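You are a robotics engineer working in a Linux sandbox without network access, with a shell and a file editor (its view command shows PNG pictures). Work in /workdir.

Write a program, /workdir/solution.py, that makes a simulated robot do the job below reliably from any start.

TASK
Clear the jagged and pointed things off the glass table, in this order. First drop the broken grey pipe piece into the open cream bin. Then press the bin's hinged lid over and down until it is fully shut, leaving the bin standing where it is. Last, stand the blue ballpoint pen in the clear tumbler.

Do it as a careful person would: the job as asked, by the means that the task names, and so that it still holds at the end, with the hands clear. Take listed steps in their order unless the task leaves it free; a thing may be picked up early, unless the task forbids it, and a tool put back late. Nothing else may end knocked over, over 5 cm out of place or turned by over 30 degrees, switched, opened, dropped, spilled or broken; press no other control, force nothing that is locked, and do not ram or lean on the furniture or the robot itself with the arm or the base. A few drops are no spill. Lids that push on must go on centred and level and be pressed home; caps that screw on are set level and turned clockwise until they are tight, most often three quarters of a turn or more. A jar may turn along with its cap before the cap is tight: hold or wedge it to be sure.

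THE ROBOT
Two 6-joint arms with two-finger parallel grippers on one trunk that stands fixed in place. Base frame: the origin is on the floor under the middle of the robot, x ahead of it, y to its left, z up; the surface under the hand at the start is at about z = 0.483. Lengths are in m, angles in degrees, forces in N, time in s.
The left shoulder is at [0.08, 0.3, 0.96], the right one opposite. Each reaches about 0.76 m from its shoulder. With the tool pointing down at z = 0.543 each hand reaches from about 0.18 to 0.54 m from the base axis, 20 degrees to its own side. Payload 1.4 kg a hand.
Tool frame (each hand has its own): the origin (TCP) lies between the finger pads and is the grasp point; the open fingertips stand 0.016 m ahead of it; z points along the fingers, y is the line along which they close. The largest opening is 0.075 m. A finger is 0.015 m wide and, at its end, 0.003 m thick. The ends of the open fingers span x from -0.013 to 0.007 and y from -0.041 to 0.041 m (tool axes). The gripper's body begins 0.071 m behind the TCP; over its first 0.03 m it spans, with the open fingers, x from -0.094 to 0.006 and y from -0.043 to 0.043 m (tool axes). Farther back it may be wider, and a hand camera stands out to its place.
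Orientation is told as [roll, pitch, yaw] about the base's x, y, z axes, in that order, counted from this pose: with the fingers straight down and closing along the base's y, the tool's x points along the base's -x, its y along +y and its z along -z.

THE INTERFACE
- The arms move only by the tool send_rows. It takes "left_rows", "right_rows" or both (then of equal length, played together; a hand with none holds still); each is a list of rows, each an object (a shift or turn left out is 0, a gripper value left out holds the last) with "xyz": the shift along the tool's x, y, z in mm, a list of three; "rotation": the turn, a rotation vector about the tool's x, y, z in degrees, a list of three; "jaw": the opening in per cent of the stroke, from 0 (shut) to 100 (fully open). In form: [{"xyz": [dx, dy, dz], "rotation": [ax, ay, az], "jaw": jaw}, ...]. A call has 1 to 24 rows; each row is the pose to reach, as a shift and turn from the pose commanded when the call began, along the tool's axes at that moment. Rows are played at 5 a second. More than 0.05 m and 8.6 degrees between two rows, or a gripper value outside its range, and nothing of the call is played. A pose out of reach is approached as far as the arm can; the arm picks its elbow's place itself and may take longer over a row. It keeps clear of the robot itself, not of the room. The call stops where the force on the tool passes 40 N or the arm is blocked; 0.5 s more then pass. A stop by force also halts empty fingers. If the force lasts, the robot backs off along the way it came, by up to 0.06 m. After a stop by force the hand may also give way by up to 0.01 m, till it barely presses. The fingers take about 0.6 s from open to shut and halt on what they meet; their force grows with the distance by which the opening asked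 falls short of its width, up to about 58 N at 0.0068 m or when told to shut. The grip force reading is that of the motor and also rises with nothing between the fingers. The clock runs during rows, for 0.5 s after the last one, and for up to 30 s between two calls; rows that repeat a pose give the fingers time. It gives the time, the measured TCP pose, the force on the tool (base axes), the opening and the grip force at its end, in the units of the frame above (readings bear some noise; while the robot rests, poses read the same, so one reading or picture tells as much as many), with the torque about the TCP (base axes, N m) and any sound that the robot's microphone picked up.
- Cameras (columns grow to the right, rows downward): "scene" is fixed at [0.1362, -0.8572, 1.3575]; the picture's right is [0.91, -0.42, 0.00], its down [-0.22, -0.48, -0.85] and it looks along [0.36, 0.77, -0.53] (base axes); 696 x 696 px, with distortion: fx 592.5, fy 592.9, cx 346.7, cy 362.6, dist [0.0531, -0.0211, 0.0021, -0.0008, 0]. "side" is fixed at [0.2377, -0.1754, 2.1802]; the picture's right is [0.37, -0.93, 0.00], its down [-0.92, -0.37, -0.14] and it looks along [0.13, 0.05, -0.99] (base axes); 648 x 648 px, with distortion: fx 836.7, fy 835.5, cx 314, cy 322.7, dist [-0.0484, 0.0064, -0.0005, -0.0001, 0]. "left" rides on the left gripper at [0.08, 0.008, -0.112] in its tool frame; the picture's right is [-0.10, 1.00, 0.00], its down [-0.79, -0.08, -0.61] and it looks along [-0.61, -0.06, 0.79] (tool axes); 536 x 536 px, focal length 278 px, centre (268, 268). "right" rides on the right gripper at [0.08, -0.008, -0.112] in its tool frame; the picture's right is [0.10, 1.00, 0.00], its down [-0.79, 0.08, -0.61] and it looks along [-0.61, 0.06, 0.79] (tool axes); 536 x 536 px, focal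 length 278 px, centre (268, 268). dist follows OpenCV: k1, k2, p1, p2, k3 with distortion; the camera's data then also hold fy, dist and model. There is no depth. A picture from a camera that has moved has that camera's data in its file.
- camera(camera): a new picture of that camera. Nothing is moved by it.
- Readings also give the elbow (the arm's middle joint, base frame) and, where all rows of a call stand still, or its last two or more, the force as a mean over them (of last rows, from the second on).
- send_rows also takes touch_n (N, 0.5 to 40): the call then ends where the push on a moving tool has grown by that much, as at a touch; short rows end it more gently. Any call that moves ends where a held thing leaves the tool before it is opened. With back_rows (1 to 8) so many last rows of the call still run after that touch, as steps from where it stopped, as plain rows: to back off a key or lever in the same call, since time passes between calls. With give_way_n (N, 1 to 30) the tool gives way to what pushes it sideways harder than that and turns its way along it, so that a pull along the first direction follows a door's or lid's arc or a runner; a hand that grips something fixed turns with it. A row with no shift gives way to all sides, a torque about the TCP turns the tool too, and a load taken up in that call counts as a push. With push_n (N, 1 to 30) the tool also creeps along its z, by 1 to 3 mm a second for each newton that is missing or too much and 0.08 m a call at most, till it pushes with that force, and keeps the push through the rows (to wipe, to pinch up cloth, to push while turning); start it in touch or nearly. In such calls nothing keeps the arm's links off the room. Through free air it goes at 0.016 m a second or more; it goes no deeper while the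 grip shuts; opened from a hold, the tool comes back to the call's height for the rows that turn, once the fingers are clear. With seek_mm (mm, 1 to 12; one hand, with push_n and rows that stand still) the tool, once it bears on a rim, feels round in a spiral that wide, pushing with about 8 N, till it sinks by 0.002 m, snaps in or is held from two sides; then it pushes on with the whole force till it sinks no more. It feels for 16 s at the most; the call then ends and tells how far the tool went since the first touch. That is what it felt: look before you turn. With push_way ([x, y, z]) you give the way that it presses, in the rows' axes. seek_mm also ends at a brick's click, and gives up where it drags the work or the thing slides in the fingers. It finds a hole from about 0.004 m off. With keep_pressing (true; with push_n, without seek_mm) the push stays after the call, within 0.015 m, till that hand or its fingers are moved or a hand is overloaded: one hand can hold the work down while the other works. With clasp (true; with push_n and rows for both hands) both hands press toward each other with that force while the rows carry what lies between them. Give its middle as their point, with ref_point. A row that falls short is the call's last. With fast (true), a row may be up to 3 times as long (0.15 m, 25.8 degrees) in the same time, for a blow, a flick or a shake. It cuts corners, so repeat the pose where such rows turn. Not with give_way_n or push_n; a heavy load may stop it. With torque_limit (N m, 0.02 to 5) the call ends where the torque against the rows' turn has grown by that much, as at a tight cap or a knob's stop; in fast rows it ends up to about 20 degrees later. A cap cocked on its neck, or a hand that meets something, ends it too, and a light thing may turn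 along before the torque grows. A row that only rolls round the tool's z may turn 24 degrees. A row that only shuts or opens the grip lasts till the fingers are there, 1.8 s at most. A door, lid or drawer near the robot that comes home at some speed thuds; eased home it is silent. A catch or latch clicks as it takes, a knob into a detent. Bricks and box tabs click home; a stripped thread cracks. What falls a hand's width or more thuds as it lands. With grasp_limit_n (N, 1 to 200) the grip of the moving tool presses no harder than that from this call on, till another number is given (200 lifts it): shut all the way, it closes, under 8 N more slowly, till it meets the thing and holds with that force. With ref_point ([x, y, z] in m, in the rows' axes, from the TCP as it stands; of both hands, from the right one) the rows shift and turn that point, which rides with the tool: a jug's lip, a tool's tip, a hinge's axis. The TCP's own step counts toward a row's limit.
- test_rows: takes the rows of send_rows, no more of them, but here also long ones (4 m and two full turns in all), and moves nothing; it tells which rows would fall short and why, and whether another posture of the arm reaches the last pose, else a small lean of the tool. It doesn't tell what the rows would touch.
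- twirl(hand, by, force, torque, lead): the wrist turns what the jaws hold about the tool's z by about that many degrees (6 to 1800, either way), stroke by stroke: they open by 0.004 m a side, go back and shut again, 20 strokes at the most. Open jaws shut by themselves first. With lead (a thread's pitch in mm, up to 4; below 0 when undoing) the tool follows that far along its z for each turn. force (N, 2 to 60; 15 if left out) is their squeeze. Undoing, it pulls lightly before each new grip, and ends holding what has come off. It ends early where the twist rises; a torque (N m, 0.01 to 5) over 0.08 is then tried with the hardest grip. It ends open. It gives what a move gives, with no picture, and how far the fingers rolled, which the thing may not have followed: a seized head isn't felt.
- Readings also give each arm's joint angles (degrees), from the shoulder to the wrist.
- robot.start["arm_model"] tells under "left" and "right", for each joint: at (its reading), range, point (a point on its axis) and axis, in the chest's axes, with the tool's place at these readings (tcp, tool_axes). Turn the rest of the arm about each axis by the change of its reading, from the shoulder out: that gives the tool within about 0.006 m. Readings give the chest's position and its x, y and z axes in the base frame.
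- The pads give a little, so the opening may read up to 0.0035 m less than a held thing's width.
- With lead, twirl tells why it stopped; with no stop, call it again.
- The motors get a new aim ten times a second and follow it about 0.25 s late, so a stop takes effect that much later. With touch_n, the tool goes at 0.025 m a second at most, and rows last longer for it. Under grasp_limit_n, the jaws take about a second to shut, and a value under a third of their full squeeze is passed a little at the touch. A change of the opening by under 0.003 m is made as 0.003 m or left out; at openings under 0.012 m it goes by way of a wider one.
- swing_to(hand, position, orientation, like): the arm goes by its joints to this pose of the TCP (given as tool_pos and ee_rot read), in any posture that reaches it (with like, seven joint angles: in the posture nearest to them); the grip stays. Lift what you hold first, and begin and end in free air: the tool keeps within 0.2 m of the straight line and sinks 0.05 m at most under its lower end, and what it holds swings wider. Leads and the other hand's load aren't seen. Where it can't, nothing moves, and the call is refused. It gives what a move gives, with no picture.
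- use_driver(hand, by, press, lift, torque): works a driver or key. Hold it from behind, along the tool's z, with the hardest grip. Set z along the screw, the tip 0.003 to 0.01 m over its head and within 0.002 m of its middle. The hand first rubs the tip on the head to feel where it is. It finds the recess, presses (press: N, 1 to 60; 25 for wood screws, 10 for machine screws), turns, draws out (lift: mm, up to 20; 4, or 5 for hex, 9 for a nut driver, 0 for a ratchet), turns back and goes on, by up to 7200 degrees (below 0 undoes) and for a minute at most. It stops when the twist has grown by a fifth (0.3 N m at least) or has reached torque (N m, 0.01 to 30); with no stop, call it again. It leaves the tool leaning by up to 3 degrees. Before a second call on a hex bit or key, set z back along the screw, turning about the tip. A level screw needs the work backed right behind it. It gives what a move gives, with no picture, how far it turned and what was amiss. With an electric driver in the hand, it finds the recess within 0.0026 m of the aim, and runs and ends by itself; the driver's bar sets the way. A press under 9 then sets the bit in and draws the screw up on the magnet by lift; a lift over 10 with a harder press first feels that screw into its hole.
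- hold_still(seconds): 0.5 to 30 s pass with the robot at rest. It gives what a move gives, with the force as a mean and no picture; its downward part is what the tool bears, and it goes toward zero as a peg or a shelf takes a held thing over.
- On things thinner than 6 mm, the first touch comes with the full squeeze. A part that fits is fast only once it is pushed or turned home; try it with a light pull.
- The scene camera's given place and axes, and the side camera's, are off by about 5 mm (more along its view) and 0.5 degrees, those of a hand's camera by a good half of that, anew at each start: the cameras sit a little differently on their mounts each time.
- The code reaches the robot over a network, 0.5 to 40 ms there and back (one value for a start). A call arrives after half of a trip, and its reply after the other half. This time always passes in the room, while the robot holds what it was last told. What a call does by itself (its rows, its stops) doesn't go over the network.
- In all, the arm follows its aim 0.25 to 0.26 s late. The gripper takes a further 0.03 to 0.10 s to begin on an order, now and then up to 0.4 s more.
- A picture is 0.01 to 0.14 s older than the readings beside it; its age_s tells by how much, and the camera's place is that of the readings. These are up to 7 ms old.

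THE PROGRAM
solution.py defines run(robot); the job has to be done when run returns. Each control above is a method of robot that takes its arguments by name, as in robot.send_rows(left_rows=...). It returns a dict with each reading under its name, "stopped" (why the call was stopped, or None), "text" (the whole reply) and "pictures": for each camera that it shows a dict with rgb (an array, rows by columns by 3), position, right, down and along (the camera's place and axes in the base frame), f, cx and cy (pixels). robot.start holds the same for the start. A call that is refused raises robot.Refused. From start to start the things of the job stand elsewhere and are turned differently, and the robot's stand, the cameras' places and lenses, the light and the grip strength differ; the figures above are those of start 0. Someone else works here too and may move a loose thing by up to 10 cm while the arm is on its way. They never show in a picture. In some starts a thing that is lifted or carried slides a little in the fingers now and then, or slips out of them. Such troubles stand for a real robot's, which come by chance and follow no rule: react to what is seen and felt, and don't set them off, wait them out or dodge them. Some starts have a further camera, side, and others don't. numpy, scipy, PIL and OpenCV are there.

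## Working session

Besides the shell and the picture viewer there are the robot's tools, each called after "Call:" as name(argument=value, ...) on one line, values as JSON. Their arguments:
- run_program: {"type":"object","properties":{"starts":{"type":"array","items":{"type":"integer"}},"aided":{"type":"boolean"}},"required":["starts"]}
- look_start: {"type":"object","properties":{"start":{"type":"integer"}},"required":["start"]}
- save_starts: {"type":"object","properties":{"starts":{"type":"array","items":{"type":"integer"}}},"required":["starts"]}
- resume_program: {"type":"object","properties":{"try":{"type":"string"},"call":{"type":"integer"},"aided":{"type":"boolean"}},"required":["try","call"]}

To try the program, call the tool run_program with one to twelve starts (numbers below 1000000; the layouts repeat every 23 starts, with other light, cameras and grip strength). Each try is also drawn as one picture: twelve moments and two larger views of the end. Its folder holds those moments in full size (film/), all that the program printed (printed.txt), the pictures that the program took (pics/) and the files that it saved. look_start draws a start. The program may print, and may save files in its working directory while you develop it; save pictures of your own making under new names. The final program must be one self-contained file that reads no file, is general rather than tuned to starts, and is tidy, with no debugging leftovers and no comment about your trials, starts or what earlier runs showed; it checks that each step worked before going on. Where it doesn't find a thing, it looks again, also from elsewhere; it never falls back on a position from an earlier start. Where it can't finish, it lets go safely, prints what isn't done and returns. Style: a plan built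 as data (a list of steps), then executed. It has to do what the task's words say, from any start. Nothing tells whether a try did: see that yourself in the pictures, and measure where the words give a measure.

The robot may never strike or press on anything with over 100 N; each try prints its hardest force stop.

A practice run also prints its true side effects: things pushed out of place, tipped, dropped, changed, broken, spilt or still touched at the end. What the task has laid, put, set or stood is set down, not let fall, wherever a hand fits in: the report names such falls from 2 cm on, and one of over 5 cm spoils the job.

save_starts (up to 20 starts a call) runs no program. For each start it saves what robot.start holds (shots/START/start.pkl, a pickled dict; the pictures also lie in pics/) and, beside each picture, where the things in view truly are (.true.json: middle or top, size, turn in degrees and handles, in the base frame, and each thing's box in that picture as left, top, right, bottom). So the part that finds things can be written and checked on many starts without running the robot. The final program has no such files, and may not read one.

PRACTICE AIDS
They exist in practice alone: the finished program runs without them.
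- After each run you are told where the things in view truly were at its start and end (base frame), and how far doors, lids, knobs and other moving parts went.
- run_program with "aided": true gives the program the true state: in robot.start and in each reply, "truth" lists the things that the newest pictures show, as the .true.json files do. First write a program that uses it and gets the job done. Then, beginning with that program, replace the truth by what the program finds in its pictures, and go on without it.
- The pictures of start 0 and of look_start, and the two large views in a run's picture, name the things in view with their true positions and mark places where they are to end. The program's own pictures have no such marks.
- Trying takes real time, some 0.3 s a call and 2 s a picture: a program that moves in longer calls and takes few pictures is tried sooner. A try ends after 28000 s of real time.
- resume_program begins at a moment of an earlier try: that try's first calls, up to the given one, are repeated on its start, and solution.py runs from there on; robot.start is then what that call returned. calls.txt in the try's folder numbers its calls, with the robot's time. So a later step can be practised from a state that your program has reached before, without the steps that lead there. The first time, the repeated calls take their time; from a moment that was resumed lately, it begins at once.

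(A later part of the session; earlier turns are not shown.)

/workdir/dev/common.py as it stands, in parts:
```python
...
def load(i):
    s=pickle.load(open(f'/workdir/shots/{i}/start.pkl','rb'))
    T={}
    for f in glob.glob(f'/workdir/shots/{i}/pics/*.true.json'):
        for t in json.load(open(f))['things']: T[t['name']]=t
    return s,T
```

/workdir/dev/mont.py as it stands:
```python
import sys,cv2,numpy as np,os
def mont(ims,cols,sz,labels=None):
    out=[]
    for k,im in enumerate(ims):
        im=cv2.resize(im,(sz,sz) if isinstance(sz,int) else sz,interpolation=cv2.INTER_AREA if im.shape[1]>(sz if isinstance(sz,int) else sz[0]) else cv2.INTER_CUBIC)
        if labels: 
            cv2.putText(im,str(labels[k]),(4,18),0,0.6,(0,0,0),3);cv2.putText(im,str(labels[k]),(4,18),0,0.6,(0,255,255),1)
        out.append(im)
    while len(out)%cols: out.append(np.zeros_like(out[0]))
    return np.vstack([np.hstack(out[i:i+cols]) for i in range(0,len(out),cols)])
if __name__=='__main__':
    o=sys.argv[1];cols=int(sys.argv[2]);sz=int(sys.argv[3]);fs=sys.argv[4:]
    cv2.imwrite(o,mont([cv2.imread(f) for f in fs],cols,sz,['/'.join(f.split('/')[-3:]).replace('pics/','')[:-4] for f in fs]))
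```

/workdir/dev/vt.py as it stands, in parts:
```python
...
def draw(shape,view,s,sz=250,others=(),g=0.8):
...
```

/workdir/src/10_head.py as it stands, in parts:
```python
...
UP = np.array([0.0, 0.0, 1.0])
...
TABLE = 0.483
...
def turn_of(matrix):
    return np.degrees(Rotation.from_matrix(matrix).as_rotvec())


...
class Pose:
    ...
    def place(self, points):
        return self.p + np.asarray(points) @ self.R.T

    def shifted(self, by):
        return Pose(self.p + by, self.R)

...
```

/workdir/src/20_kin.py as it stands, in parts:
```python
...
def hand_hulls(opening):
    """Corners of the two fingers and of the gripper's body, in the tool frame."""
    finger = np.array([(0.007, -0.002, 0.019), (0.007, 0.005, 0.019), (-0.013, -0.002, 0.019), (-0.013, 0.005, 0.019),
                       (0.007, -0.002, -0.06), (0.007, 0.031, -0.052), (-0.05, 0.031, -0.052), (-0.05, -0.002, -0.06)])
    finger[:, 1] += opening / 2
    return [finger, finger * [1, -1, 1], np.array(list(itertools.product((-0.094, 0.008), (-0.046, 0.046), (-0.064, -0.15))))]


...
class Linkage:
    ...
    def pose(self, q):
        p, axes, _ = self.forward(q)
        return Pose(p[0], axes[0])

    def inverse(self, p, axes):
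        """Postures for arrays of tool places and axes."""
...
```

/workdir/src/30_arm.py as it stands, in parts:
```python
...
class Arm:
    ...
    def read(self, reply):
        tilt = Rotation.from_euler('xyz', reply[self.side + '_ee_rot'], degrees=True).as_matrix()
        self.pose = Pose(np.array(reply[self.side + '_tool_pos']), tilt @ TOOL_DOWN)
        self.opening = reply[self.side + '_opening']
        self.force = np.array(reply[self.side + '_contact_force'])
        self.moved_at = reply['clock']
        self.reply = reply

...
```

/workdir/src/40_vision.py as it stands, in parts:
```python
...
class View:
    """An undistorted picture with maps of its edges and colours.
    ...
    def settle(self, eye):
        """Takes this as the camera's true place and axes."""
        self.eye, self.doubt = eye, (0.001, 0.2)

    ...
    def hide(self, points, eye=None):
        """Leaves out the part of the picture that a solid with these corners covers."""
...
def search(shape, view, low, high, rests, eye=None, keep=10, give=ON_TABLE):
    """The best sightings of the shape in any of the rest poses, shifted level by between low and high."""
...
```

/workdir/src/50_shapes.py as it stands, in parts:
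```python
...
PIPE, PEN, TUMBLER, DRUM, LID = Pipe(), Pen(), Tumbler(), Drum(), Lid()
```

```bash
cd /workdir; ls runs; ls runs/011_start1 runs/011_start1/pics | head -120; grep -v '^play' runs/011_start1/printed.txt | cut -c1-220
```

```text
003_start14
004_start1
005_start1
006_start8
009_start1
010_start5
011_start1
runs/011_start1:
calls.txt
film
film.png
fit01.jpg
fit02.jpg
fit03.jpg
fit04.jpg
fit05.jpg
fit06.jpg
fit07.jpg
fit08.jpg
fit09.jpg
fit10.jpg
fit11.jpg
fit12.jpg
fit13.jpg
fit14.jpg
fit15.jpg
fit16.jpg
fit17.jpg
fit18.jpg
fit19.jpg
fit20.jpg
fit21.jpg
pics
printed.txt
solution.py

runs/011_start1/pics:
000_left.json
000_left.png
000_right.json
000_right.png
000_scene.json
000_scene.png
000_side.json
000_side.png
001_scene.json
001_scene.png
002_side.json
002_side.png
008_right.json
008_right.png
010_right.json
010_right.png
012_right.json
012_right.png
016_right.json
016_right.png
019_right.json
019_right.png
020_scene.json
020_scene.png
021_side.json
021_side.png
025_scene.json
025_scene.png
026_right.json
026_right.png
028_right.json
028_right.png
029_scene.json
029_scene.png
030_side.json
030_side.png
040_scene.json
040_scene.png
041_side.json
041_side.png
050_scene.json
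050_scene.png
051_side.json
051_side.png
052_scene.json
052_scene.png
053_side.json
053_side.png
057_left.json
057_left.png
061_left.json
061_left.png
064_left.json
064_left.png
068_scene.json
068_scene.png
069_side.json
069_side.png
073_left.json
073_left.png
078_left.json
078_left.png
081_left.json
081_left.png
086_left.json
086_left.png
089_left.json
089_left.png
090_scene.json
090_scene.png
091_side.json
091_side.png
097_left.json
097_left.png
098_right.json
098_right.png
104_scene.json
104_scene.png
105_side.json
105_side.png
114_scene.json
114_scene.png
115_side.json
115_side.png
120_right.json
120_right.png
122_right.json
122_right.png
125_right.json
125_right.png
===== take_pipe
bin [ 0.549 -0.236  0.483] 88.0 1.6899 ERR [  -1.   -6. -173.] yaw 0/180 tilt 0
find tumbler [0.264 0.036 0.483] ERR [  5.  -2. -12.] yaw 0/138 tilt None
find pipe piece [ 0.322 -0.162  0.504] ERR [ 3. -2. -6.] yaw 172/172 tilt 0
best 0.0519 no hand can get at the pipe piece
grasp right [0.032 0.071 0.003] 0.04 [ 0.056  0.419 -0.906] [[ 10.882  83.354 113.434 -25.195  23.63  -69.759]]
close pipe piece [ 0.478  0.469  0.463 -0.141]
  moved [-7.449  9.643  0.   ] bias [ 3.267 -7.853 -0.074] [ 1.832  4.505 -0.298] ERR [-5.  8. -6.] yaw 173/172 tilt 0
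reach [ 0.7  1.  -1.7] [ 0.9 -0.3  0.4]
close pipe piece [0.458 0.457 0.131 0.07 ]
  moved [-12.785  17.354   0.   ] bias [  8.365 -15.399  -0.285] [ 1.444  4.633 -0.293] ERR [-10.  16.  -6.] yaw 173/172 tilt 0
reach [-1.9  0.4  1.4] [-0.   0.2 -0.1]
close pipe piece [0.466 0.413 0.394 0.099]
  moved [-12.305  14.869   0.   ] bias [  8.781 -14.529  -2.273] [ 0.506  3.904 -0.426] ERR [-9. 13. -6.] yaw 173/172 tilt 0
reach [ 1.6 -1.6  0.2] [-0.7 -0.1 -0.2]
snap right [('broken', [0.314, -0.198, 0.51], 172.0, 0), ('ballpo', [0.311, 0.13, 0.488], 172.0, 7)]
snap right [('broken', [0.311, -0.199, 0.566], 172.0, 2), ('ballpo', [0.311, 0.13, 0.488], 172.0, 7)]
===== drop_pipe
bin [ 0.549 -0.236  0.483] 88.0 1.8271 ERR [  -1.   -6. -173.] yaw 0/180 tilt 0
best 0.049 the pipe piece cannot be brought over the bin
snap scene [('broken', [0.531, -0.242, 0.904], 71.0, 15), ('ballpo', [0.311, 0.13, 0.488], 172.0, 7)]
snap right [('broken', [0.531, -0.242, 0.904], 71.0, 15), ('ballpo', [0.311, 0.13, 0.488], 172.0, 7)]
snap right [('broken', [0.519, -0.157, 0.534], -88.0, 169), ('ballpo', [0.311, 0.13, 0.488], 172.0, 7)]
===== shut_lid
bin [ 0.549 -0.235  0.483] 92.0 1.0693 ERR [  -1.   -5. -173.] yaw -0/-180 tilt 0
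best 0.054 no hand can get at the lid
stroke right 107.0 49.0 [[-34.153  23.455  62.184  65.034  53.394 -49.002]
 [ -2.639  -0.495  99.247  29.115  32.12  -36.528]]
lid [ 1.93  1.97  1.89  1.39  1.06  0.79  0.81  0.69  0.52  0.24  0.11  0.13 -0.27 -0.25 -0.26 -0.22 -0.19 -0.31] -0.0
best 0.06 no hand can get at the lid
stroke right 16.0 0 [[12.28  37.297 53.561 72.54  -5.21  87.024]
 [14.244 40.071 61.861 61.645 -5.768 87.237]]
lid [ 1.92  1.97  1.89  1.4   1.09  0.86  0.79  0.63  0.54  0.19  0.11  0.16 -0.29 -0.28 -0.29 -0.23 -0.21 -0.29] -0.0
===== take_pen
find tumbler [0.264 0.035 0.483] ERR [  5.  -3. -12.] yaw -0/138 tilt None
find pen [0.314 0.127 0.488] ERR [ 3. -4. -0.] yaw 171/172 tilt 7
best 0.0762 no hand can get at the pen
grasp left [-0.048  0.     0.013] 0.03 [-0.138  0.021 -0.99 ] [[-27.443  93.804  52.51   41.261  -2.58  -18.698]]
close pen [0.921 0.76  0.407 0.369]
  moved [-6.795  1.26  -0.   ] bias [ 6.76  -1.63  -0.065] [-0.001 -0.038  0.122] ERR [-4. -2. -0.] yaw 172/172 tilt 7
reach [ 0.6 -0.7 -0.2] [-0.  -0.2 -0. ]
close pen [0.926 0.716 0.425 0.415]
  moved [-4.282  2.114 -0.   ] bias [ 4.662 -2.573  0.251] [-0.039 -0.088  0.136] ERR [-2. -1. -0.] yaw 172/172 tilt 7
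reach [ 0.2 -1.5 -0.9] [-0.2 -0.2  0.3]
close pen [0.158 0.15  0.132 0.131]
TROUBLE the pen is no longer where it was seen
===== take_pen
find tumbler [0.264 0.035 0.483] ERR [  5.  -3. -12.] yaw 0/138 tilt None
find pen [0.369 0.059 0.488] ERR [ 3. -4. -0.] yaw 163/164 tilt 7
best 0.0725 no hand can get at the pen
grasp left [-0.046 -0.002  0.013] 0.03 [-0.05  -0.166 -0.985] [[-30.363 101.403  30.812  45.4    -9.714 -13.868]]
close pen [0.859 0.357 0.355 0.268]
  moved [-6.997  2.764  0.   ] bias [ 6.042 -2.379 -0.78 ] [0.391 0.713 0.009] ERR [-4. -1. -0.] yaw 163/164 tilt 7
reach [-2.2  1.4 -4.3] [0.  0.2 0. ]
close pen [0.917 0.404 0.394 0.351]
  moved [3.978 3.118 0.   ] bias [ 0.052 -2.5   -4.262] [ 0.319 -2.248 -0.002] ERR [ 7. -1. -0.] yaw 164/164 tilt 7
reach [ 0.7 -1.1  1.1] [-0.1  0.  -0.3]
close pen [0.838 0.361 0.332 0.304]
  moved [-3.239  3.804  0.   ] bias [ 1.711 -3.26  -1.002] [0.461 0.785 0.069] ERR [-0. -0. -0.] yaw 164/164 tilt 7
reach [-0.1  0.4  0.3] [-0.3  0.5  0.3]
snap left [('broken', [0.519, -0.157, 0.534], -88.0, 169), ('ballpo', [0.366, 0.063, 0.488], 164.0, 7)]
snap left [('broken', [0.519, -0.157, 0.534], -88.0, 169), ('ballpo', [0.363, 0.067, 0.533], 163.0, 8)]
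===== stand_pen
find tumbler [0.263 0.038 0.483] ERR [  4.   0. -46.] yaw 0/138 tilt 0
best 0.0423 the pen cannot be brought into the tumbler
insertion [[-36.104  46.213 127.931 -33.106 -58.46   46.503]
 [-33.015  74.818 114.197 -43.8   -60.315  51.356]
 [-23.65   52.285 124.445 -15.394 -64.576  69.494]]
best 0.054 the other hand cannot watch the tumbler
snap left [('broken', [0.519, -0.157, 0.534], -88.0, 169), ('ballpo', [0.26, 0.018, 0.665], 73.0, 62)]
close tumbler [0.615 0.185 0.118 0.11 ]
  moved [-5.471  7.32  -0.   ] bias [ 4.939 -7.126 -6.145] [-2.338  4.803 -0.585] ERR [ -2.   7. -46.] yaw 0/138 tilt 0
watch [0.866 0.863 0.859 0.561]
  pen [0.271 0.002 0.672] [ 0.103  0.554 -0.826] swung [ 9.754 -0.905  0.606] bias [ 13.966 -18.614   0.12 ] ERR [ 11. -16.   7.] yaw 79/73 tilt 62
best -0.0021 the pen cannot be brought into the tumbler
TROUBLE the pen cannot be brought into the tumbler
find tumbler [0.264 0.029 0.483] ERR [  5.  -9. -46.] yaw 0/138 tilt 0
best 0.0565 there is no free spot on the table
===== take_pen
find tumbler [0.265 0.035 0.483] ERR [  6.  -3. -12.] yaw -0/138 tilt None
find pen [ 0.344 -0.091  0.488] ERR [ 2. -3. -0.] yaw -138/-138 tilt 7
best 0.077 no hand can get at the pen
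grasp right [-0.046  0.     0.013] 0.03 [ 0.  0. -1.] [[37.491 94.997 45.97  39.033  0.    -4.45 ]]
close pen [0.939 0.667 0.586 0.409]
  moved [-5.458 26.148 -0.   ] bias [  2.247 -29.043  -3.141] [-1.805  1.973 -0.058] ERR [-4. 23. -0.] yaw -136/-138 tilt 7
reach [-1.5 -1.6 -1.7] [-0.5  0.5  0.4]
close pen [0.928 0.703 0.432 0.413]
  moved [-9.38  27.216 -0.   ] bias [  5.791 -31.905  -3.005] [-2.371  2.131 -0.071] ERR [-8. 24. -0.] yaw -137/-138 tilt 7
reach [2.6 0.5 0.1] [-0.2 -0.3  0.3]
close pen [0.899 0.701 0.356 0.353]
  moved [-10.266  27.706  -0.   ] bias [  7.41  -32.057  -3.197] [-2.219  1.873 -0.15 ] ERR [-9. 25. -0.] yaw -137/-138 tilt 7
reach [-1.5 -0.5 -0.8] [ 0.1 -0.2 -0.1]
snap right [('ballpo', [0.342, -0.088, 0.488], -138.0, 7)]
snap right [('ballpo', [0.34, -0.089, 0.52], -138.0, 7)]
===== stand_pen
find tumbler [0.263 0.035 0.483] ERR [  4.  -3. -46.] yaw 0/138 tilt 0
best 0.0493 the pen cannot be brought into the tumbler
insertion [[ 46.337  50.185 117.816 -37.435  51.286 -33.743]
 [ 43.91   76.545 105.225 -49.126  53.101 -36.371]
 [ 36.349  55.812 119.932 -35.015  58.305 -46.14 ]]
best 0.0582 the other hand cannot watch the tumbler
snap right [('ballpo', [0.269, 0.034, 0.64], -88.0, 67)]
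close tumbler [ 0.775  0.102  0.073 -0.013]
  moved [ 3.353  3.896 -0.   ] bias [ -1.887  -3.134 -11.268] [ 2.26  -2.177 -0.1  ] ERR [  8.   1. -46.] yaw 0/138 tilt 0
watch [0.637 0.564 0.373 0.322]
  pen [0.278 0.038 0.638] [ 0.132 -0.408 -0.903] swung [-1.071 -0.925  0.262] bias [ 14.948 -23.445 -22.37 ] ERR [ 8.  4. -2.] yaw -72/-88 tilt 67
best 0.0476 the pen cannot be brought into the tumbler
reach [-0.7 -0.3 -0.6] [-0.4  0.  -0.1]
close tumbler [ 0.797 -0.063 -0.07  -0.097]
  moved [ 4.623  4.551 -0.   ] bias [ -2.695  -2.951 -11.465] [ 2.125 -2.338 -0.046] ERR [  9.   2. -46.] yaw -0/138 tilt 0
watch [0.811 0.727 0.604 0.594]
  pen [0.248 0.043 0.667] [ 0.225  0.108 -0.968] swung [27.776 -5.951  5.791] bias [  2.493 -65.202 -30.991] ERR [  1. -15. -12.] yaw 26/-91 tilt 68
best 0.0527 the pen cannot be brought into the tumbler
reach [ 1.6 -0.1  1.1] [ 0.2 -0.1  0.2]
reach [0.5 1.7 1.8] [ 0.  -0.1 -0.3]
close tumbler [ 0.751  0.061 -0.058 -0.061]
  moved [ 4.485  4.217 -0.   ] bias [ -2.591  -2.745 -11.967] [ 1.945 -2.312 -0.051] ERR [  9.   1. -46.] yaw -0/138 tilt 0
watch [0.654 0.643 0.4   0.383]
  pen [0.258 0.049 0.599] [ 0.041  0.    -0.999] swung [2.12  5.461 0.088] bias [  5.889 -56.626 -33.134] ERR [  3.  -5. -19.] yaw 0/-105 tilt 64
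reach [2.5 0.5 0.8] [ 0.1 -0.5 -0.3]
close tumbler [ 0.738 -0.05  -0.058 -0.07 ]
  moved [ 4.091  4.915 -0.   ] bias [ -2.23   -3.175 -10.961] [ 2.311 -2.196 -0.04 ] ERR [  8.   2. -46.] yaw -0/138 tilt 0
watch [0.653 0.647 0.398 0.362]
  pen [0.254 0.019 0.563] [ 0.07  -0.148 -0.987] swung [-8.533 -1.293 -0.409] bias [  1.587 -68.511 -40.473] ERR [ -0. -25. -27.] yaw -65/-104 tilt 64
reach [-1.   0.2 -5.9] [-0.2  0.3 -0.1]
snap left [('ballpo', [0.26, 0.049, 0.551], -113.0, 116)]
===== clear_hands
```

```bash
cd /workdir; rm -f dev/m?.jpg; R=runs/011_start1; python dev/mont.py dev/m1.jpg 3 536 $R/fit10.jpg $R/fit15.jpg $R/fit17.jpg $R/fit19.jpg $R/fit21.jpg $R/pics/097_left.png; ls $R/pics | tail -22 | tr '\n' ' '
```

```text
125_right.json 125_right.png 129_right.json 129_right.png 132_right.json 132_right.png 133_scene.json 133_scene.png 134_side.json 134_side.png 138_right.json 138_right.png 139_left.json 139_left.png 144_left.json 144_left.png 149_left.json 149_left.png 151_left.json 151_left.png 155_left.json 155_left.png 
```

View /workdir/dev/m1.jpg

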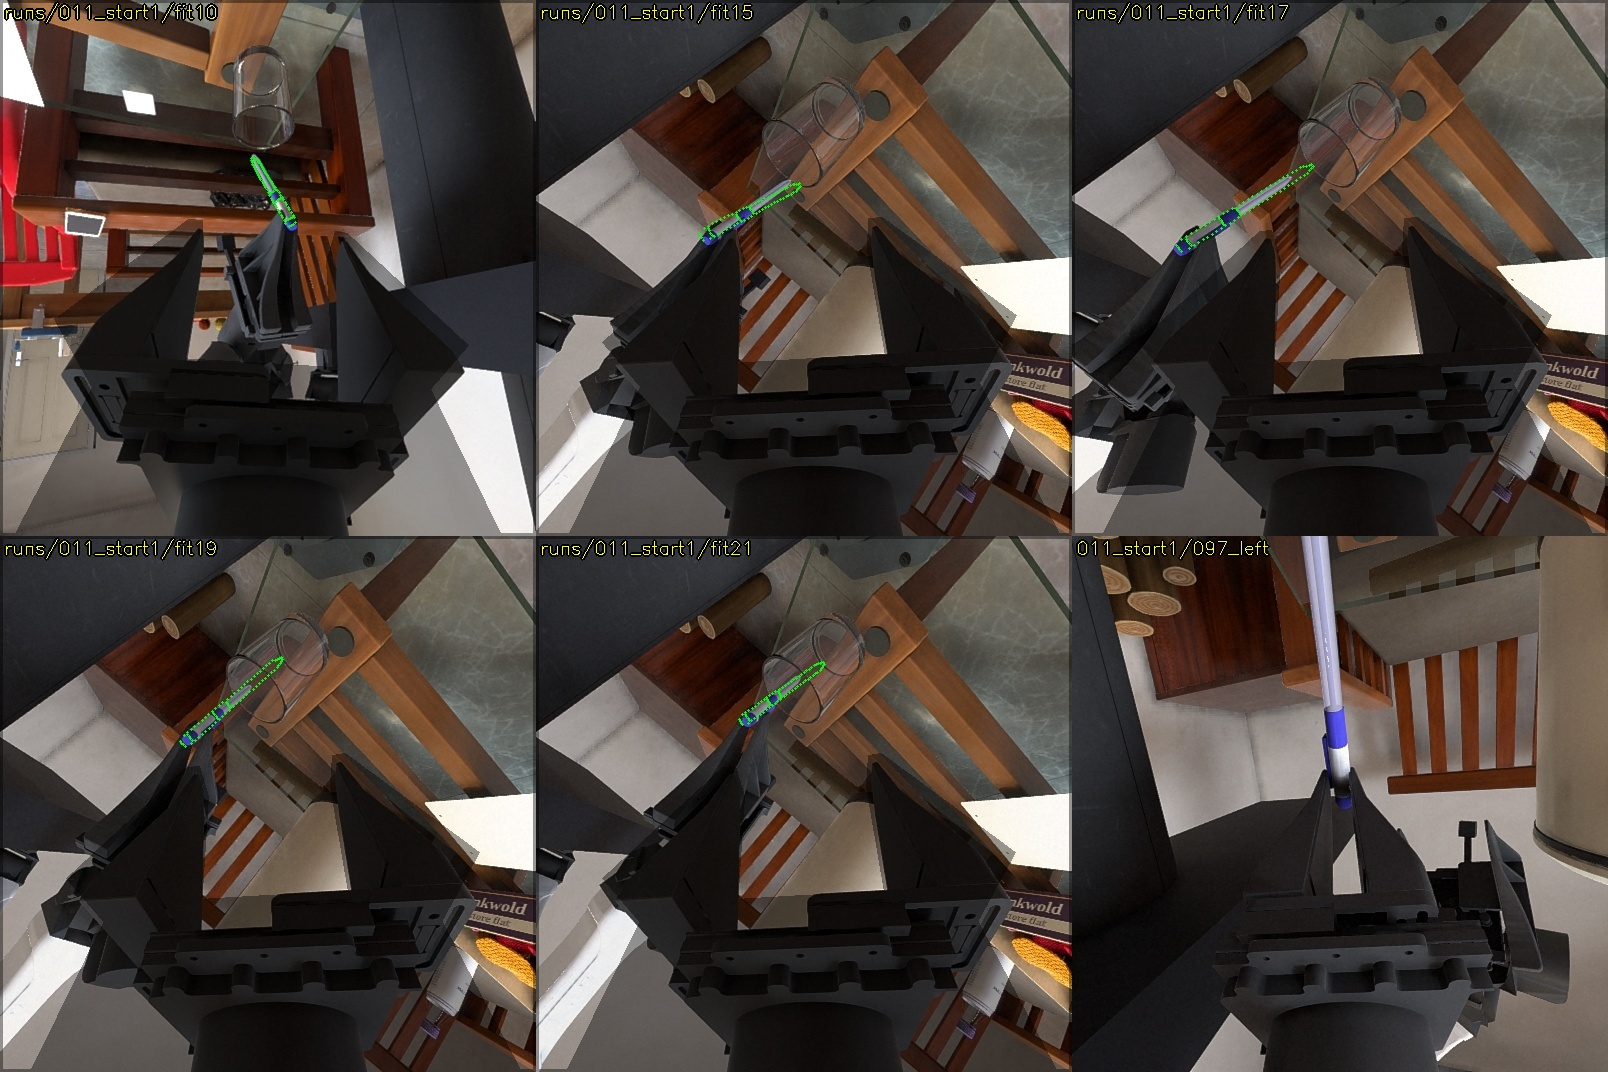

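```bash
cd /workdir; grep -n -E '^play|=====' runs/011_start1/printed.txt | cut -c1-200 | sed -e 's/None (\[.*\], /t=/' | sed -n '1,75p'
```

```text
1:===== take_pipe
7:play left 11 p [0.217 0.486 0.864] err [-0.6 -1.8 -0.8] [-0.4  0.3  0. ] F [3.7 2.5 0.6] o 0.075 t=17.8)
8:play right 2 p [ 0.309 -0.302  0.885] err [ 0.  -0.2  0. ] [0. 0. 0.] F [-0.4  0.6 -0.1] o 0.0399 t=19.3)
9:play right 18 p [ 0.277 -0.271  0.6  ] err [ 2.4 -0.9  2.5] [-0.4 -0.2 -0.3] F [0.4 0.9 5.1] o 0.0399 t=24.4)
12:play right 4 p [ 0.275 -0.249  0.568] err [3.1 0.1 0.8] [ 0.5 -0.6  0.1] F [ 2.1 -1.7  0.7] o 0.0399 t=26.0)
16:play right 3 p [ 0.268 -0.23   0.544] err [1.2 0.5 2.2] [ 0.5 -0.3  0. ] F [ 1.7 -0.9  2.5] o 0.0399 t=27.4)
20:play right 3 p [ 0.273 -0.222  0.522] err [ 2.7 -1.1  2.4] [-0.2 -0.4 -0.3] F [0.4 0.1 3.2] o 0.0399 t=28.7)
22:play right 3 p [ 0.274 -0.214  0.509] err [2.6 0.3 2.3] [ 0.1 -0.4 -0.1] F [0.7 0.2 4.4] o 0.0399 t=29.9)
24:play right 2 p [ 0.275 -0.213  0.509] err [3.7 1.8 2.3] [ 0.2 -0.6  0. ] F [-0.6 -1.3  4.8] o 0.0065 t=31.2)
25:play right 6 p [ 0.273 -0.214  0.566] err [-2.  -1.4 -3.1] [-0.2  0.6 -0.1] F [-0.5  0.  -3.7] o 0.0061 t=33.0)
27:===== drop_pipe
30:play right 24 p [ 0.545 -0.05   0.893] err [-3.1  2.3  0.8] [ 0.3 -0.   0.7] F [-1.2 -0.8 -1.3] o 0.0061 t=40.8)
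31:play right 9 p [ 0.518 -0.2    0.915] err [-1.2  1.2  1.1] [ 0.2 -0.3  0.8] F [-7.5 -1.7 -1.9] o 0.0061 t=43.1)
34:play right 2 p [ 0.519 -0.2    0.916] err [-0.6  1.   2.3] [ 0.3 -0.1  0.4] F [-4.6  0.4 -0.8] o 0.075 t=44.8)
36:===== shut_lid
41:play right 2 p [ 0.519 -0.2    0.915] err [-0.6  0.7  1.3] [ 0.2 -0.1  0.3] F [-5.9 -1.2 -1.2] o 0.0 t=47.8)
42:play right 23 p [ 0.494 -0.458  1.04 ] err [-1.1  0.1  6.8] [-0.6 -0.3 -0.1] F [-1.1  1.4  0.1] o 0.0 t=53.2)
43:play right 24 p [ 0.491 -0.299  1.036] err [ 0.7 -0.9 -3.1] [0.4 0.5 0.2] F [ 4.4 -2.   1.7] o 0.0 t=58.5)
44:play right 7 p [ 0.489 -0.253  1.014] err [ 0.8  0.4 -3.3] [0.2 0.6 0.3] F [ 4.6 -1.5  1.8] o 0.0 t=60.5)
45:play right 4 p [ 0.489 -0.296  1.056] err [-1.4  2.3 -0.9] [-0.1 -0.2 -0.1] F [-4.1  3.6 -4. ] o 0.0 t=61.8)
46:play right 17 p [ 0.221 -0.488  0.866] err [ 4.  -0.9  1.1] [-0.5 -0.7  0.5] F [-2.6  1.2  0. ] o 0.0 t=65.8)
51:play right 2 p [ 0.221 -0.489  0.866] err [ 3.6 -1.2  1.1] [-0.5 -0.7  0.4] F [-0.2  0.5  1.3] o 0.0 t=68.5)
52:play right 18 p [ 0.543 -0.165  0.935] err [0.5 1.1 3.4] [ 0.4 -0.5  0.1] F [ 0.1 -0.7 -0.5] o 0.0 t=73.0)
53:play right 10 p [ 0.544 -0.151  0.891] err [ 2.7 -1.  15.6] [ 0.5 -0.7  0. ] F [ 2.8 -0.1  5.6] o 0.0 t=75.5)
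54:play right 8 p [ 0.544 -0.151  0.89 ] err [ 2.8 -1.  15.1] [ 0.6 -1.  -0. ] F [ 3.3 -1.   8.1] o 0.0 t=77.7)
55:play right 3 p [ 0.542 -0.15   0.931] err [ 0.2  0.1 -3.9] [ 0.3 -0.4  0.2] F [-8.8 -3.4 -2.6] o 0.0 t=78.8)
56:play right 19 p [ 0.219 -0.488  0.858] err [ 1.9 -0.2 -7. ] [ 0.2  0.7 -0. ] F [ 3.4 -3.2 -0.4] o 0.0 t=83.1)
58:===== take_pen
63:play left 2 p [0.216 0.485 0.864] err [-1.  -2.3 -1. ] [-0.2  0.3  0. ] F [1.6 1.2 0. ] o 0.0296 t=95.5)
64:play left 20 p [0.378 0.119 0.602] err [3.3 1.5 2.5] [-0.  -0.3 -0.2] F [-4.9  2.6  2.8] o 0.0296 t=100.0)
67:play left 3 p [0.367 0.118 0.572] err [ 5.9 -0.9  4.8] [-0.1 -0.6 -0.5] F [0.4 0.  0.5] o 0.0296 t=101.6)
68:play left 1 p [0.365 0.12  0.57 ] err [ 6.  -1.2  4.2] [-0.1 -0.8 -0.5] F [0.5 0.4 0.6] o 0.0296 t=102.3)
72:play left 3 p [0.359 0.123 0.539] err [2.9 0.1 3.7] [ 0.1 -0.3 -0.1] F [-5.2  1.5  4.7] o 0.0296 t=103.7)
73:play left 1 p [0.362 0.12  0.539] err [ 3.8 -1.7  2.9] [-0.1 -0.6  0.1] F [ 0.2 -0.3  0.6] o 0.0296 t=104.5)
77:play left 4 p [0.365 0.119 0.601] err [-1.  -0.4 -7.3] [ 0.2  0.4 -0. ] F [ 4.4 -3.  -4.7] o 0.0296 t=106.1)
78:play left 19 p [0.219 0.488 0.864] err [ 1.8  0.4 -1.1] [ 0.1 -0.2  0.2] F [ 3.5  2.6 -0.5] o 0.0296 t=110.5)
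79:===== take_pen
84:play left 2 p [0.218 0.487 0.864] err [ 0.6 -0.5 -1.2] [-0.1  0.1  0.2] F [ 1.4  0.9 -0.4] o 0.0296 t=123.5)
85:play left 22 p [0.418 0.066 0.603] err [-1.3  0.8  3.5] [-0.  -0.4 -0.2] F [-7.   3.5  3.6] o 0.0296 t=128.4)
88:play left 3 p [0.414 0.063 0.571] err [1.6 1.6 4. ] [ 0.4 -0.   0. ] F [-3.7  2.3  4.4] o 0.0296 t=129.8)
89:play left 1 p [0.414 0.06  0.568] err [3.7 0.  1.6] [-0.1 -0.4  0.1] F [ 3.8 -1.9 -3.3] o 0.0296 t=130.6)
90:play left 1 p [0.409 0.063 0.566] err [ 1.   1.7 -2.3] [-0.  -0.1  0.2] F [ 6.4 -2.8 -5.1] o 0.0296 t=131.3)
94:play left 2 p [0.418 0.056 0.549] err [ 3.4 -0.5  3.1] [-0.1 -0.8 -0.3] F [-4.7  3.   4. ] o 0.0296 t=132.5)
95:play left 1 p [0.417 0.057 0.545] err [ 3.6 -1.2  3.1] [-0.1 -0.6 -0.5] F [-0.6  0.   1.4] o 0.0296 t=133.4)
99:play left 3 p [0.413 0.054 0.517] err [ 3.5 -0.8  3.5] [-0.4 -0.2 -0.2] F [-5.   3.6  6.1] o 0.0296 t=134.9)
101:play left 3 p [0.413 0.052 0.503] err [ 4.2 -0.2  4.4] [-0.5 -0.4 -0.3] F [-3.   1.7  3.2] o 0.0296 t=136.0)
102:play left 8 p [0.413 0.052 0.502] err [ 4.4 -0.4  4. ] [-0.1  0.5 -0.2] F [-4.4  3.8  8. ] o 0.0296 t=138.1)
104:play left 2 p [0.416 0.051 0.501] err [ 7.2 -1.7  3. ] [-0.3 -0.4 -0.2] F [-0.5  1.7  5.8] o 0.0112 t=139.3)
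105:play left 6 p [0.413 0.053 0.547] err [ -3.3   2.6 -13.9] [0.4 0.6 0. ] F [ 6.3 -3.7 -5.8] o 0.0112 t=141.0)
107:===== stand_pen
113:play left 17 p [0.255 0.006 0.716] err [  1.4   2.3 -10.6] [0.6 0.4 0.8] F [ 2.9 -0.2 -3.6] o 0.0112 t=146.6)
115:play right 2 p [ 0.218 -0.486  0.858] err [ 1.   1.2 -7.3] [0.4 0.6 0.1] F [0.1 0.3 0.2] o 0.075 t=148.6)
116:play right 24 p [ 0.318 -0.115  0.801] err [ 5.5  1.7 -3.3] [ 0.9 -0.6 -0.7] F [1.  0.6 3.4] o 0.075 t=154.3)
117:play right 1 p [ 0.309 -0.115  0.791] err [ 5.   1.9 -3.1] [ 0.6 -0.6 -0.6] F [0.  0.8 0.9] o 0.075 t=155.1)
125:play left 2 p [0.255 0.006 0.716] err [  1.    2.3 -10.5] [0.6 0.4 0.8] F [ 1.  -0.6 -2.9] o 0.0112 t=156.6)
126:play left 2 p [0.254 0.009 0.756] err [-0.9  2.3 -9.7] [-0.  -0.2  0.1] F [ 1.1 -1.9 -5.8] o 0.0112 t=157.5)
127:play right 24 p [ 0.225 -0.479  0.855] err [ 3.1  2.9 -8.5] [0.7 0.1 0.6] F [ 1.2  0.5 -1.4] o 0.075 t=163.3)
128:play right 1 p [ 0.22  -0.485  0.856] err [ 2.2  2.9 -9.5] [1.  0.3 0.8] F [ 1.9  0.1 -2.8] o 0.075 t=164.0)
131:play left 24 p [ 0.374 -0.047  0.56 ] err [ 3.2 -0.1 -3.8] [-0.6 -0.4 -0.2] F [-3.   4.   4.9] o 0.0112 t=171.1)
132:play left 5 p [ 0.371 -0.045  0.509] err [ 0.   2.  -4.4] [-0.1  0.1 -0.2] F [-3.   3.2  4.3] o 0.0112 t=172.7)
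133:play left 8 p [ 0.376 -0.05   0.5  ] err [  5.1  -3.3 -13.2] [-0.7 -0.3 -0.2] F [-3.4  3.1  7.2] o 0.0112 t=174.8)
134:play left 2 p [ 0.386 -0.059  0.504] err [ 14.6 -12.1  -9.5] [-2.5 -2.  -0. ] F [-2.2  2.4  5.3] o 0.0401 t=175.9)
135:play left 4 p [ 0.378 -0.05   0.545] err [ -3.2   4.5 -28.2] [0.4 0.4 0.2] F [ 2.8 -2.2 -4.4] o 0.0403 t=177.3)
136:play left 24 p [0.287 0.474 0.818] err [  2.6   2.4 -27.1] [0.1 0.1 0. ] F [ 3.5  3.1 -1.6] o 0.0403 t=182.6)
137:play left 3 p [0.219 0.491 0.839] err [  1.8   3.9 -26.2] [ 0.3 -0.1  0.3] F [ 3.   2.1 -0.6] o 0.0403 t=183.8)
138:===== take_pen
143:play right 2 p [ 0.22  -0.486  0.857] err [ 2.5  1.2 -8.5] [0.7 0.2 0.5] F [ 2.  -0.6 -1.3] o 0.0301 t=198.5)
144:play right 24 p [ 0.424 -0.004  0.828] err [ 0.5 -3.6 -3.7] [ 0.5 -0.1 -0.4] F [-3.3 -3.6  0.4] o 0.0301 t=204.4)
145:play right 9 p [ 0.381 -0.058  0.601] err [3.6 2.3 0.1] [ 0.8 -0.4 -0.5] F [-2.4 -0.9  2.2] o 0.0301 t=206.7)
148:play right 4 p [ 0.373 -0.032  0.572] err [ 2.   0.7 -1.6] [ 0.3  0.1 -0.1] F [-3.1 -4.   2.3] o 0.0301 t=208.4)
152:play right 3 p [ 0.374 -0.027  0.544] err [ 4.7  1.2 -1.5] [ 0.1 -0.2  0.2] F [-4.1 -3.9  3. ] o 0.0301 t=209.8)
156:play right 3 p [ 0.368 -0.028  0.518] err [ 3.2  0.7 -2.3] [ 0.1 -0.4  0.1] F [-2.7 -4.2  4.5] o 0.0301 t=211.3)
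158:play right 3 p [ 0.37  -0.026  0.503] err [ 4.5  1.7 -2.5] [ 0.4 -0.8  0.1] F [-3.9 -3.5  5.3] o 0.0301 t=212.5)
159:play right 8 p [ 0.37  -0.026  0.496] err [ 5.   2.4 -9.3] [-0.1 -0.2  0.1] F [-5.1 -5.3 10.3] o 0.0301 t=214.6)
161:play right 2 p [ 0.373 -0.026  0.496] err [ 7.2  1.9 -9.5] [-0.6 -0.5  0.2] F [-2.9 -3.8  7.4] o 0.0116 t=215.8)
```

```bash
cd /workdir; rm -f dev/m?.jpg; R=runs/011_start1; python dev/mont.py dev/m1.jpg 3 536 $R/pics/026_right.png $R/pics/028_right.png $R/pics/030_side.png; grep -n 'heard' $R/printed.txt | cut -c1-260 | head
```

```text
34:play right 2 p [ 0.519 -0.2    0.916] err [-0.6  1.   2.3] [ 0.3 -0.1  0.4] F [-4.6  0.4 -0.8] o 0.075 None (['heard: thud'], 44.8)
44:play right 7 p [ 0.489 -0.253  1.014] err [ 0.8  0.4 -3.3] [0.2 0.6 0.3] F [ 4.6 -1.5  1.8] o 0.0 None (['heard: thud'], 60.5)
```

View /workdir/dev/m1.jpg

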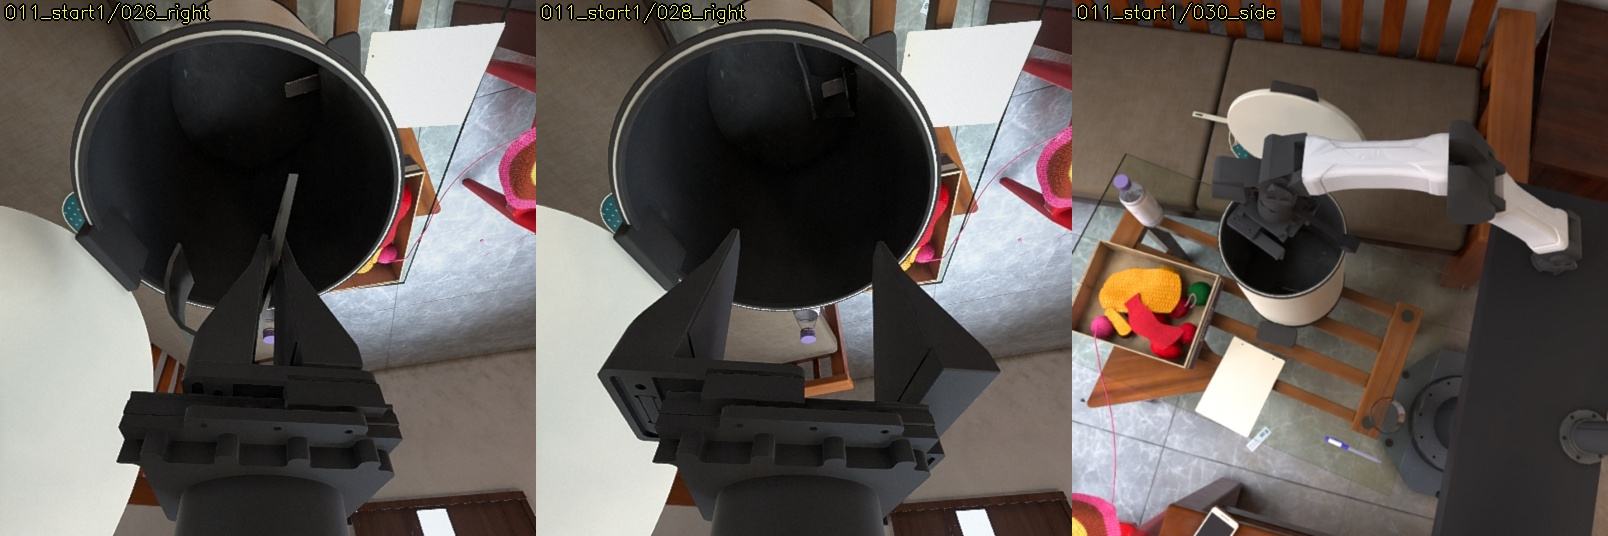

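```bash
cd /workdir; cat dev/vt.py; cat runs/011_start1/pics/028_right.json | head -c 900; echo; cat dev/build.py
```

```text
import sys; sys.path.insert(0,'/workdir/dev')
from common import *; from mont import mont
import time
exec(''.join(open('/workdir/'+f).read() for f in ['src/10_head.py','dev/dbg.py','src/20_kin.py','src/30_arm.py','src/40_vision.py','src/50_shapes.py','src/60_bin.py','src/70_plans.py']))
np.set_printoptions(precision=3,suppress=True,linewidth=200)
def true_pose(name,T):
    if name=='pipe':
        t=T['broken pipe piece']; R=turn(t['yaw']*UP); return Pose(np.array([*t['centre'][:2],0.504])-R[:,1]*0.038,R)
    if name=='pen':
        t=T['ballpoint pen']; return Pose(np.array([*t['centre'][:2],0.4877]),turn(t['yaw']*UP))
    if name=='tum':
        t=T['tumbler']; return Pose(np.array([*t.get('top',t.get('centre'))[:2],TABLE]),np.eye(3))
    if name=='bin':
        t=T['pedal bin']; return Pose(np.array([*t['centre'][:2],TABLE]),turn((t['yaw']-90)*UP))
SH={'pipe':PIPE,'pen':PEN,'tum':TUMBLER,'bin':DRUM}
def draw(shape,view,s,sz=250,others=(),g=0.8):
    _,u,_=edge_pixels(shape,view,s.pose,s.eye); allu=np.vstack([u]+[edge_pixels(shape,view,o.pose,o.eye)[1] for o in others])
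    lo,hi=np.maximum(allu.min(0),0),np.minimum(allu.max(0),view.size); c=(lo+hi)/2; h=max(hi-lo)/2+8; kk=sz/2/h
    M=np.array([[kk,0,sz/2-kk*c[0]],[0,kk,sz/2-kk*c[1]]])
    im=cv2.warpAffine(view.rgb[...,::-1]*(0.6+0.4*view.clear[...,None]).astype('f'),M,(sz,sz),flags=cv2.INTER_CUBIC).astype(float)
    im=(255*np.clip(im/max(np.percentile(im,95),1),0,1)**g).astype(np.uint8).copy()
    for p in u: cv2.circle(im,tuple(int(round(a)) for a in M@np.r_[p,1]),1,(255,0,0),-1)
    for o in others:
        for p in edge_pixels(shape,view,o.pose,o.eye)[1]: cv2.circle(im,tuple(int(round(a)) for a in M@np.r_[p,1]),1,(0,0,255),-1)
    return im
def dyaw(a,b): return (bearing(a.R[:,0])-bearing(b.R[:,0])+180)%360-180

class Fake:
    def __init__(s,st): s.start=st
def DBG2(*a): pass
{"position": [0.4139, -0.181, 1.0036], "right": [0.2335, 0.9697, 0.0715], "down": [0.5798, -0.1979, 0.7904], "along": [0.7805, -0.1431, -0.6084], "f": 278.2, "cx": 268.0, "cy": 268.0, "age_s": 0.026}
import sys,glob
parts=sorted(glob.glob('/workdir/src/*.py'))
if 'final' in sys.argv:
    text=''.join(l for p in parts for l in open(p) if 'DBG' not in l)
else:
    text=''.join(open(p).read() for p in parts[:1]+['/workdir/dev/dbg.py']+parts[1:])
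compile(text,'solution.py','exec')
open('/workdir/solution.py','w').write(text.rstrip()+'\n'); print(len(text.split('\n')),'lines')
```

```bash
cd /workdir; cat > dev/t_inbin.py <<'E'
exec(open('/workdir/dev/vt.py').read())
import json
def pic(path):
    d=json.load(open(path+'.json')); d['rgb']=cv2.imread(path+'.png')[...,::-1]; return d
R='runs/011_start1/pics/'
ims=[]
for n,op in (('026_right',0.006),('028_right',0.075)):
    v=View(pic(R+n),(0.02,3.5))
    mount=Pose(np.array([0.08,-0.008,-0.112]),np.array([[0.10,1.0,0],[-0.79,0.08,-0.61],[-0.61,0.06,0.79]]).T)
    tool=v.eye@mount.inverse()
    for c in hand_hulls(op): v.hide(tool.place(c))
    foot=np.array([0.549,-0.236,TABLE])
    t=time.time()
    seen=search(DRUM,v,foot[:2]-0.045,foot[:2]+0.045,DRUM.rests)
    print([round(s.score,2) for s in seen], seen[0].pose.p, seen[0].eye.p-v.eye.p, turn_of(seen[0].eye.R@v.eye.R.T), time.time()-t)
    ims.append(draw(DRUM,v,seen[0],400))
    s=seen[0]; v.settle(s.eye)
    rests=[r.shifted(0.022*UP) for r in PIPE.rests]
    seen=search(PIPE,v,s.pose.p[:2]-0.09,s.pose.p[:2]+0.09,rests)
    print([round(x.score,2) for x in seen], seen[0].pose.p, time.time()-t, v.faint)
    ims.append(draw(PIPE,v,seen[0],400))
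cv2.imwrite('dev/m1.jpg',np.hstack(ims))
E
rm -f dev/m?.jpg; python dev/t_inbin.py
```

```text
[np.float64(0.34), np.float64(0.2), np.float64(0.17)] [ 0.565 -0.223  0.483] [ 0.001 -0.    -0.001] [ 0.554  1.229 -0.016] 0.125563383102417
[np.float64(0.23), np.float64(0.2), np.float64(0.18), np.float64(0.14), np.float64(0.11), np.float64(0.11), np.float64(-0.06), np.float64(-0.08), np.float64(-0.11), np.float64(-0.14)] [ 0.481 -0.152  0.526] 1.2016496658325195 0.015980127453804015
[np.float64(0.44), np.float64(0.2), np.float64(0.16)] [ 0.565 -0.224  0.483] [ 0.001 -0.    -0.002] [-0.099  1.34   0.005] 0.07983732223510742
[np.float64(0.26), np.float64(0.19), np.float64(0.17), np.float64(0.11), np.float64(0.1), np.float64(0.04), np.float64(0.01), np.float64(-0.03), np.float64(-0.05), np.float64(-0.12)] [ 0.48  -0.154  0.526] 1.1287636756896973 0.017277440428733828
```

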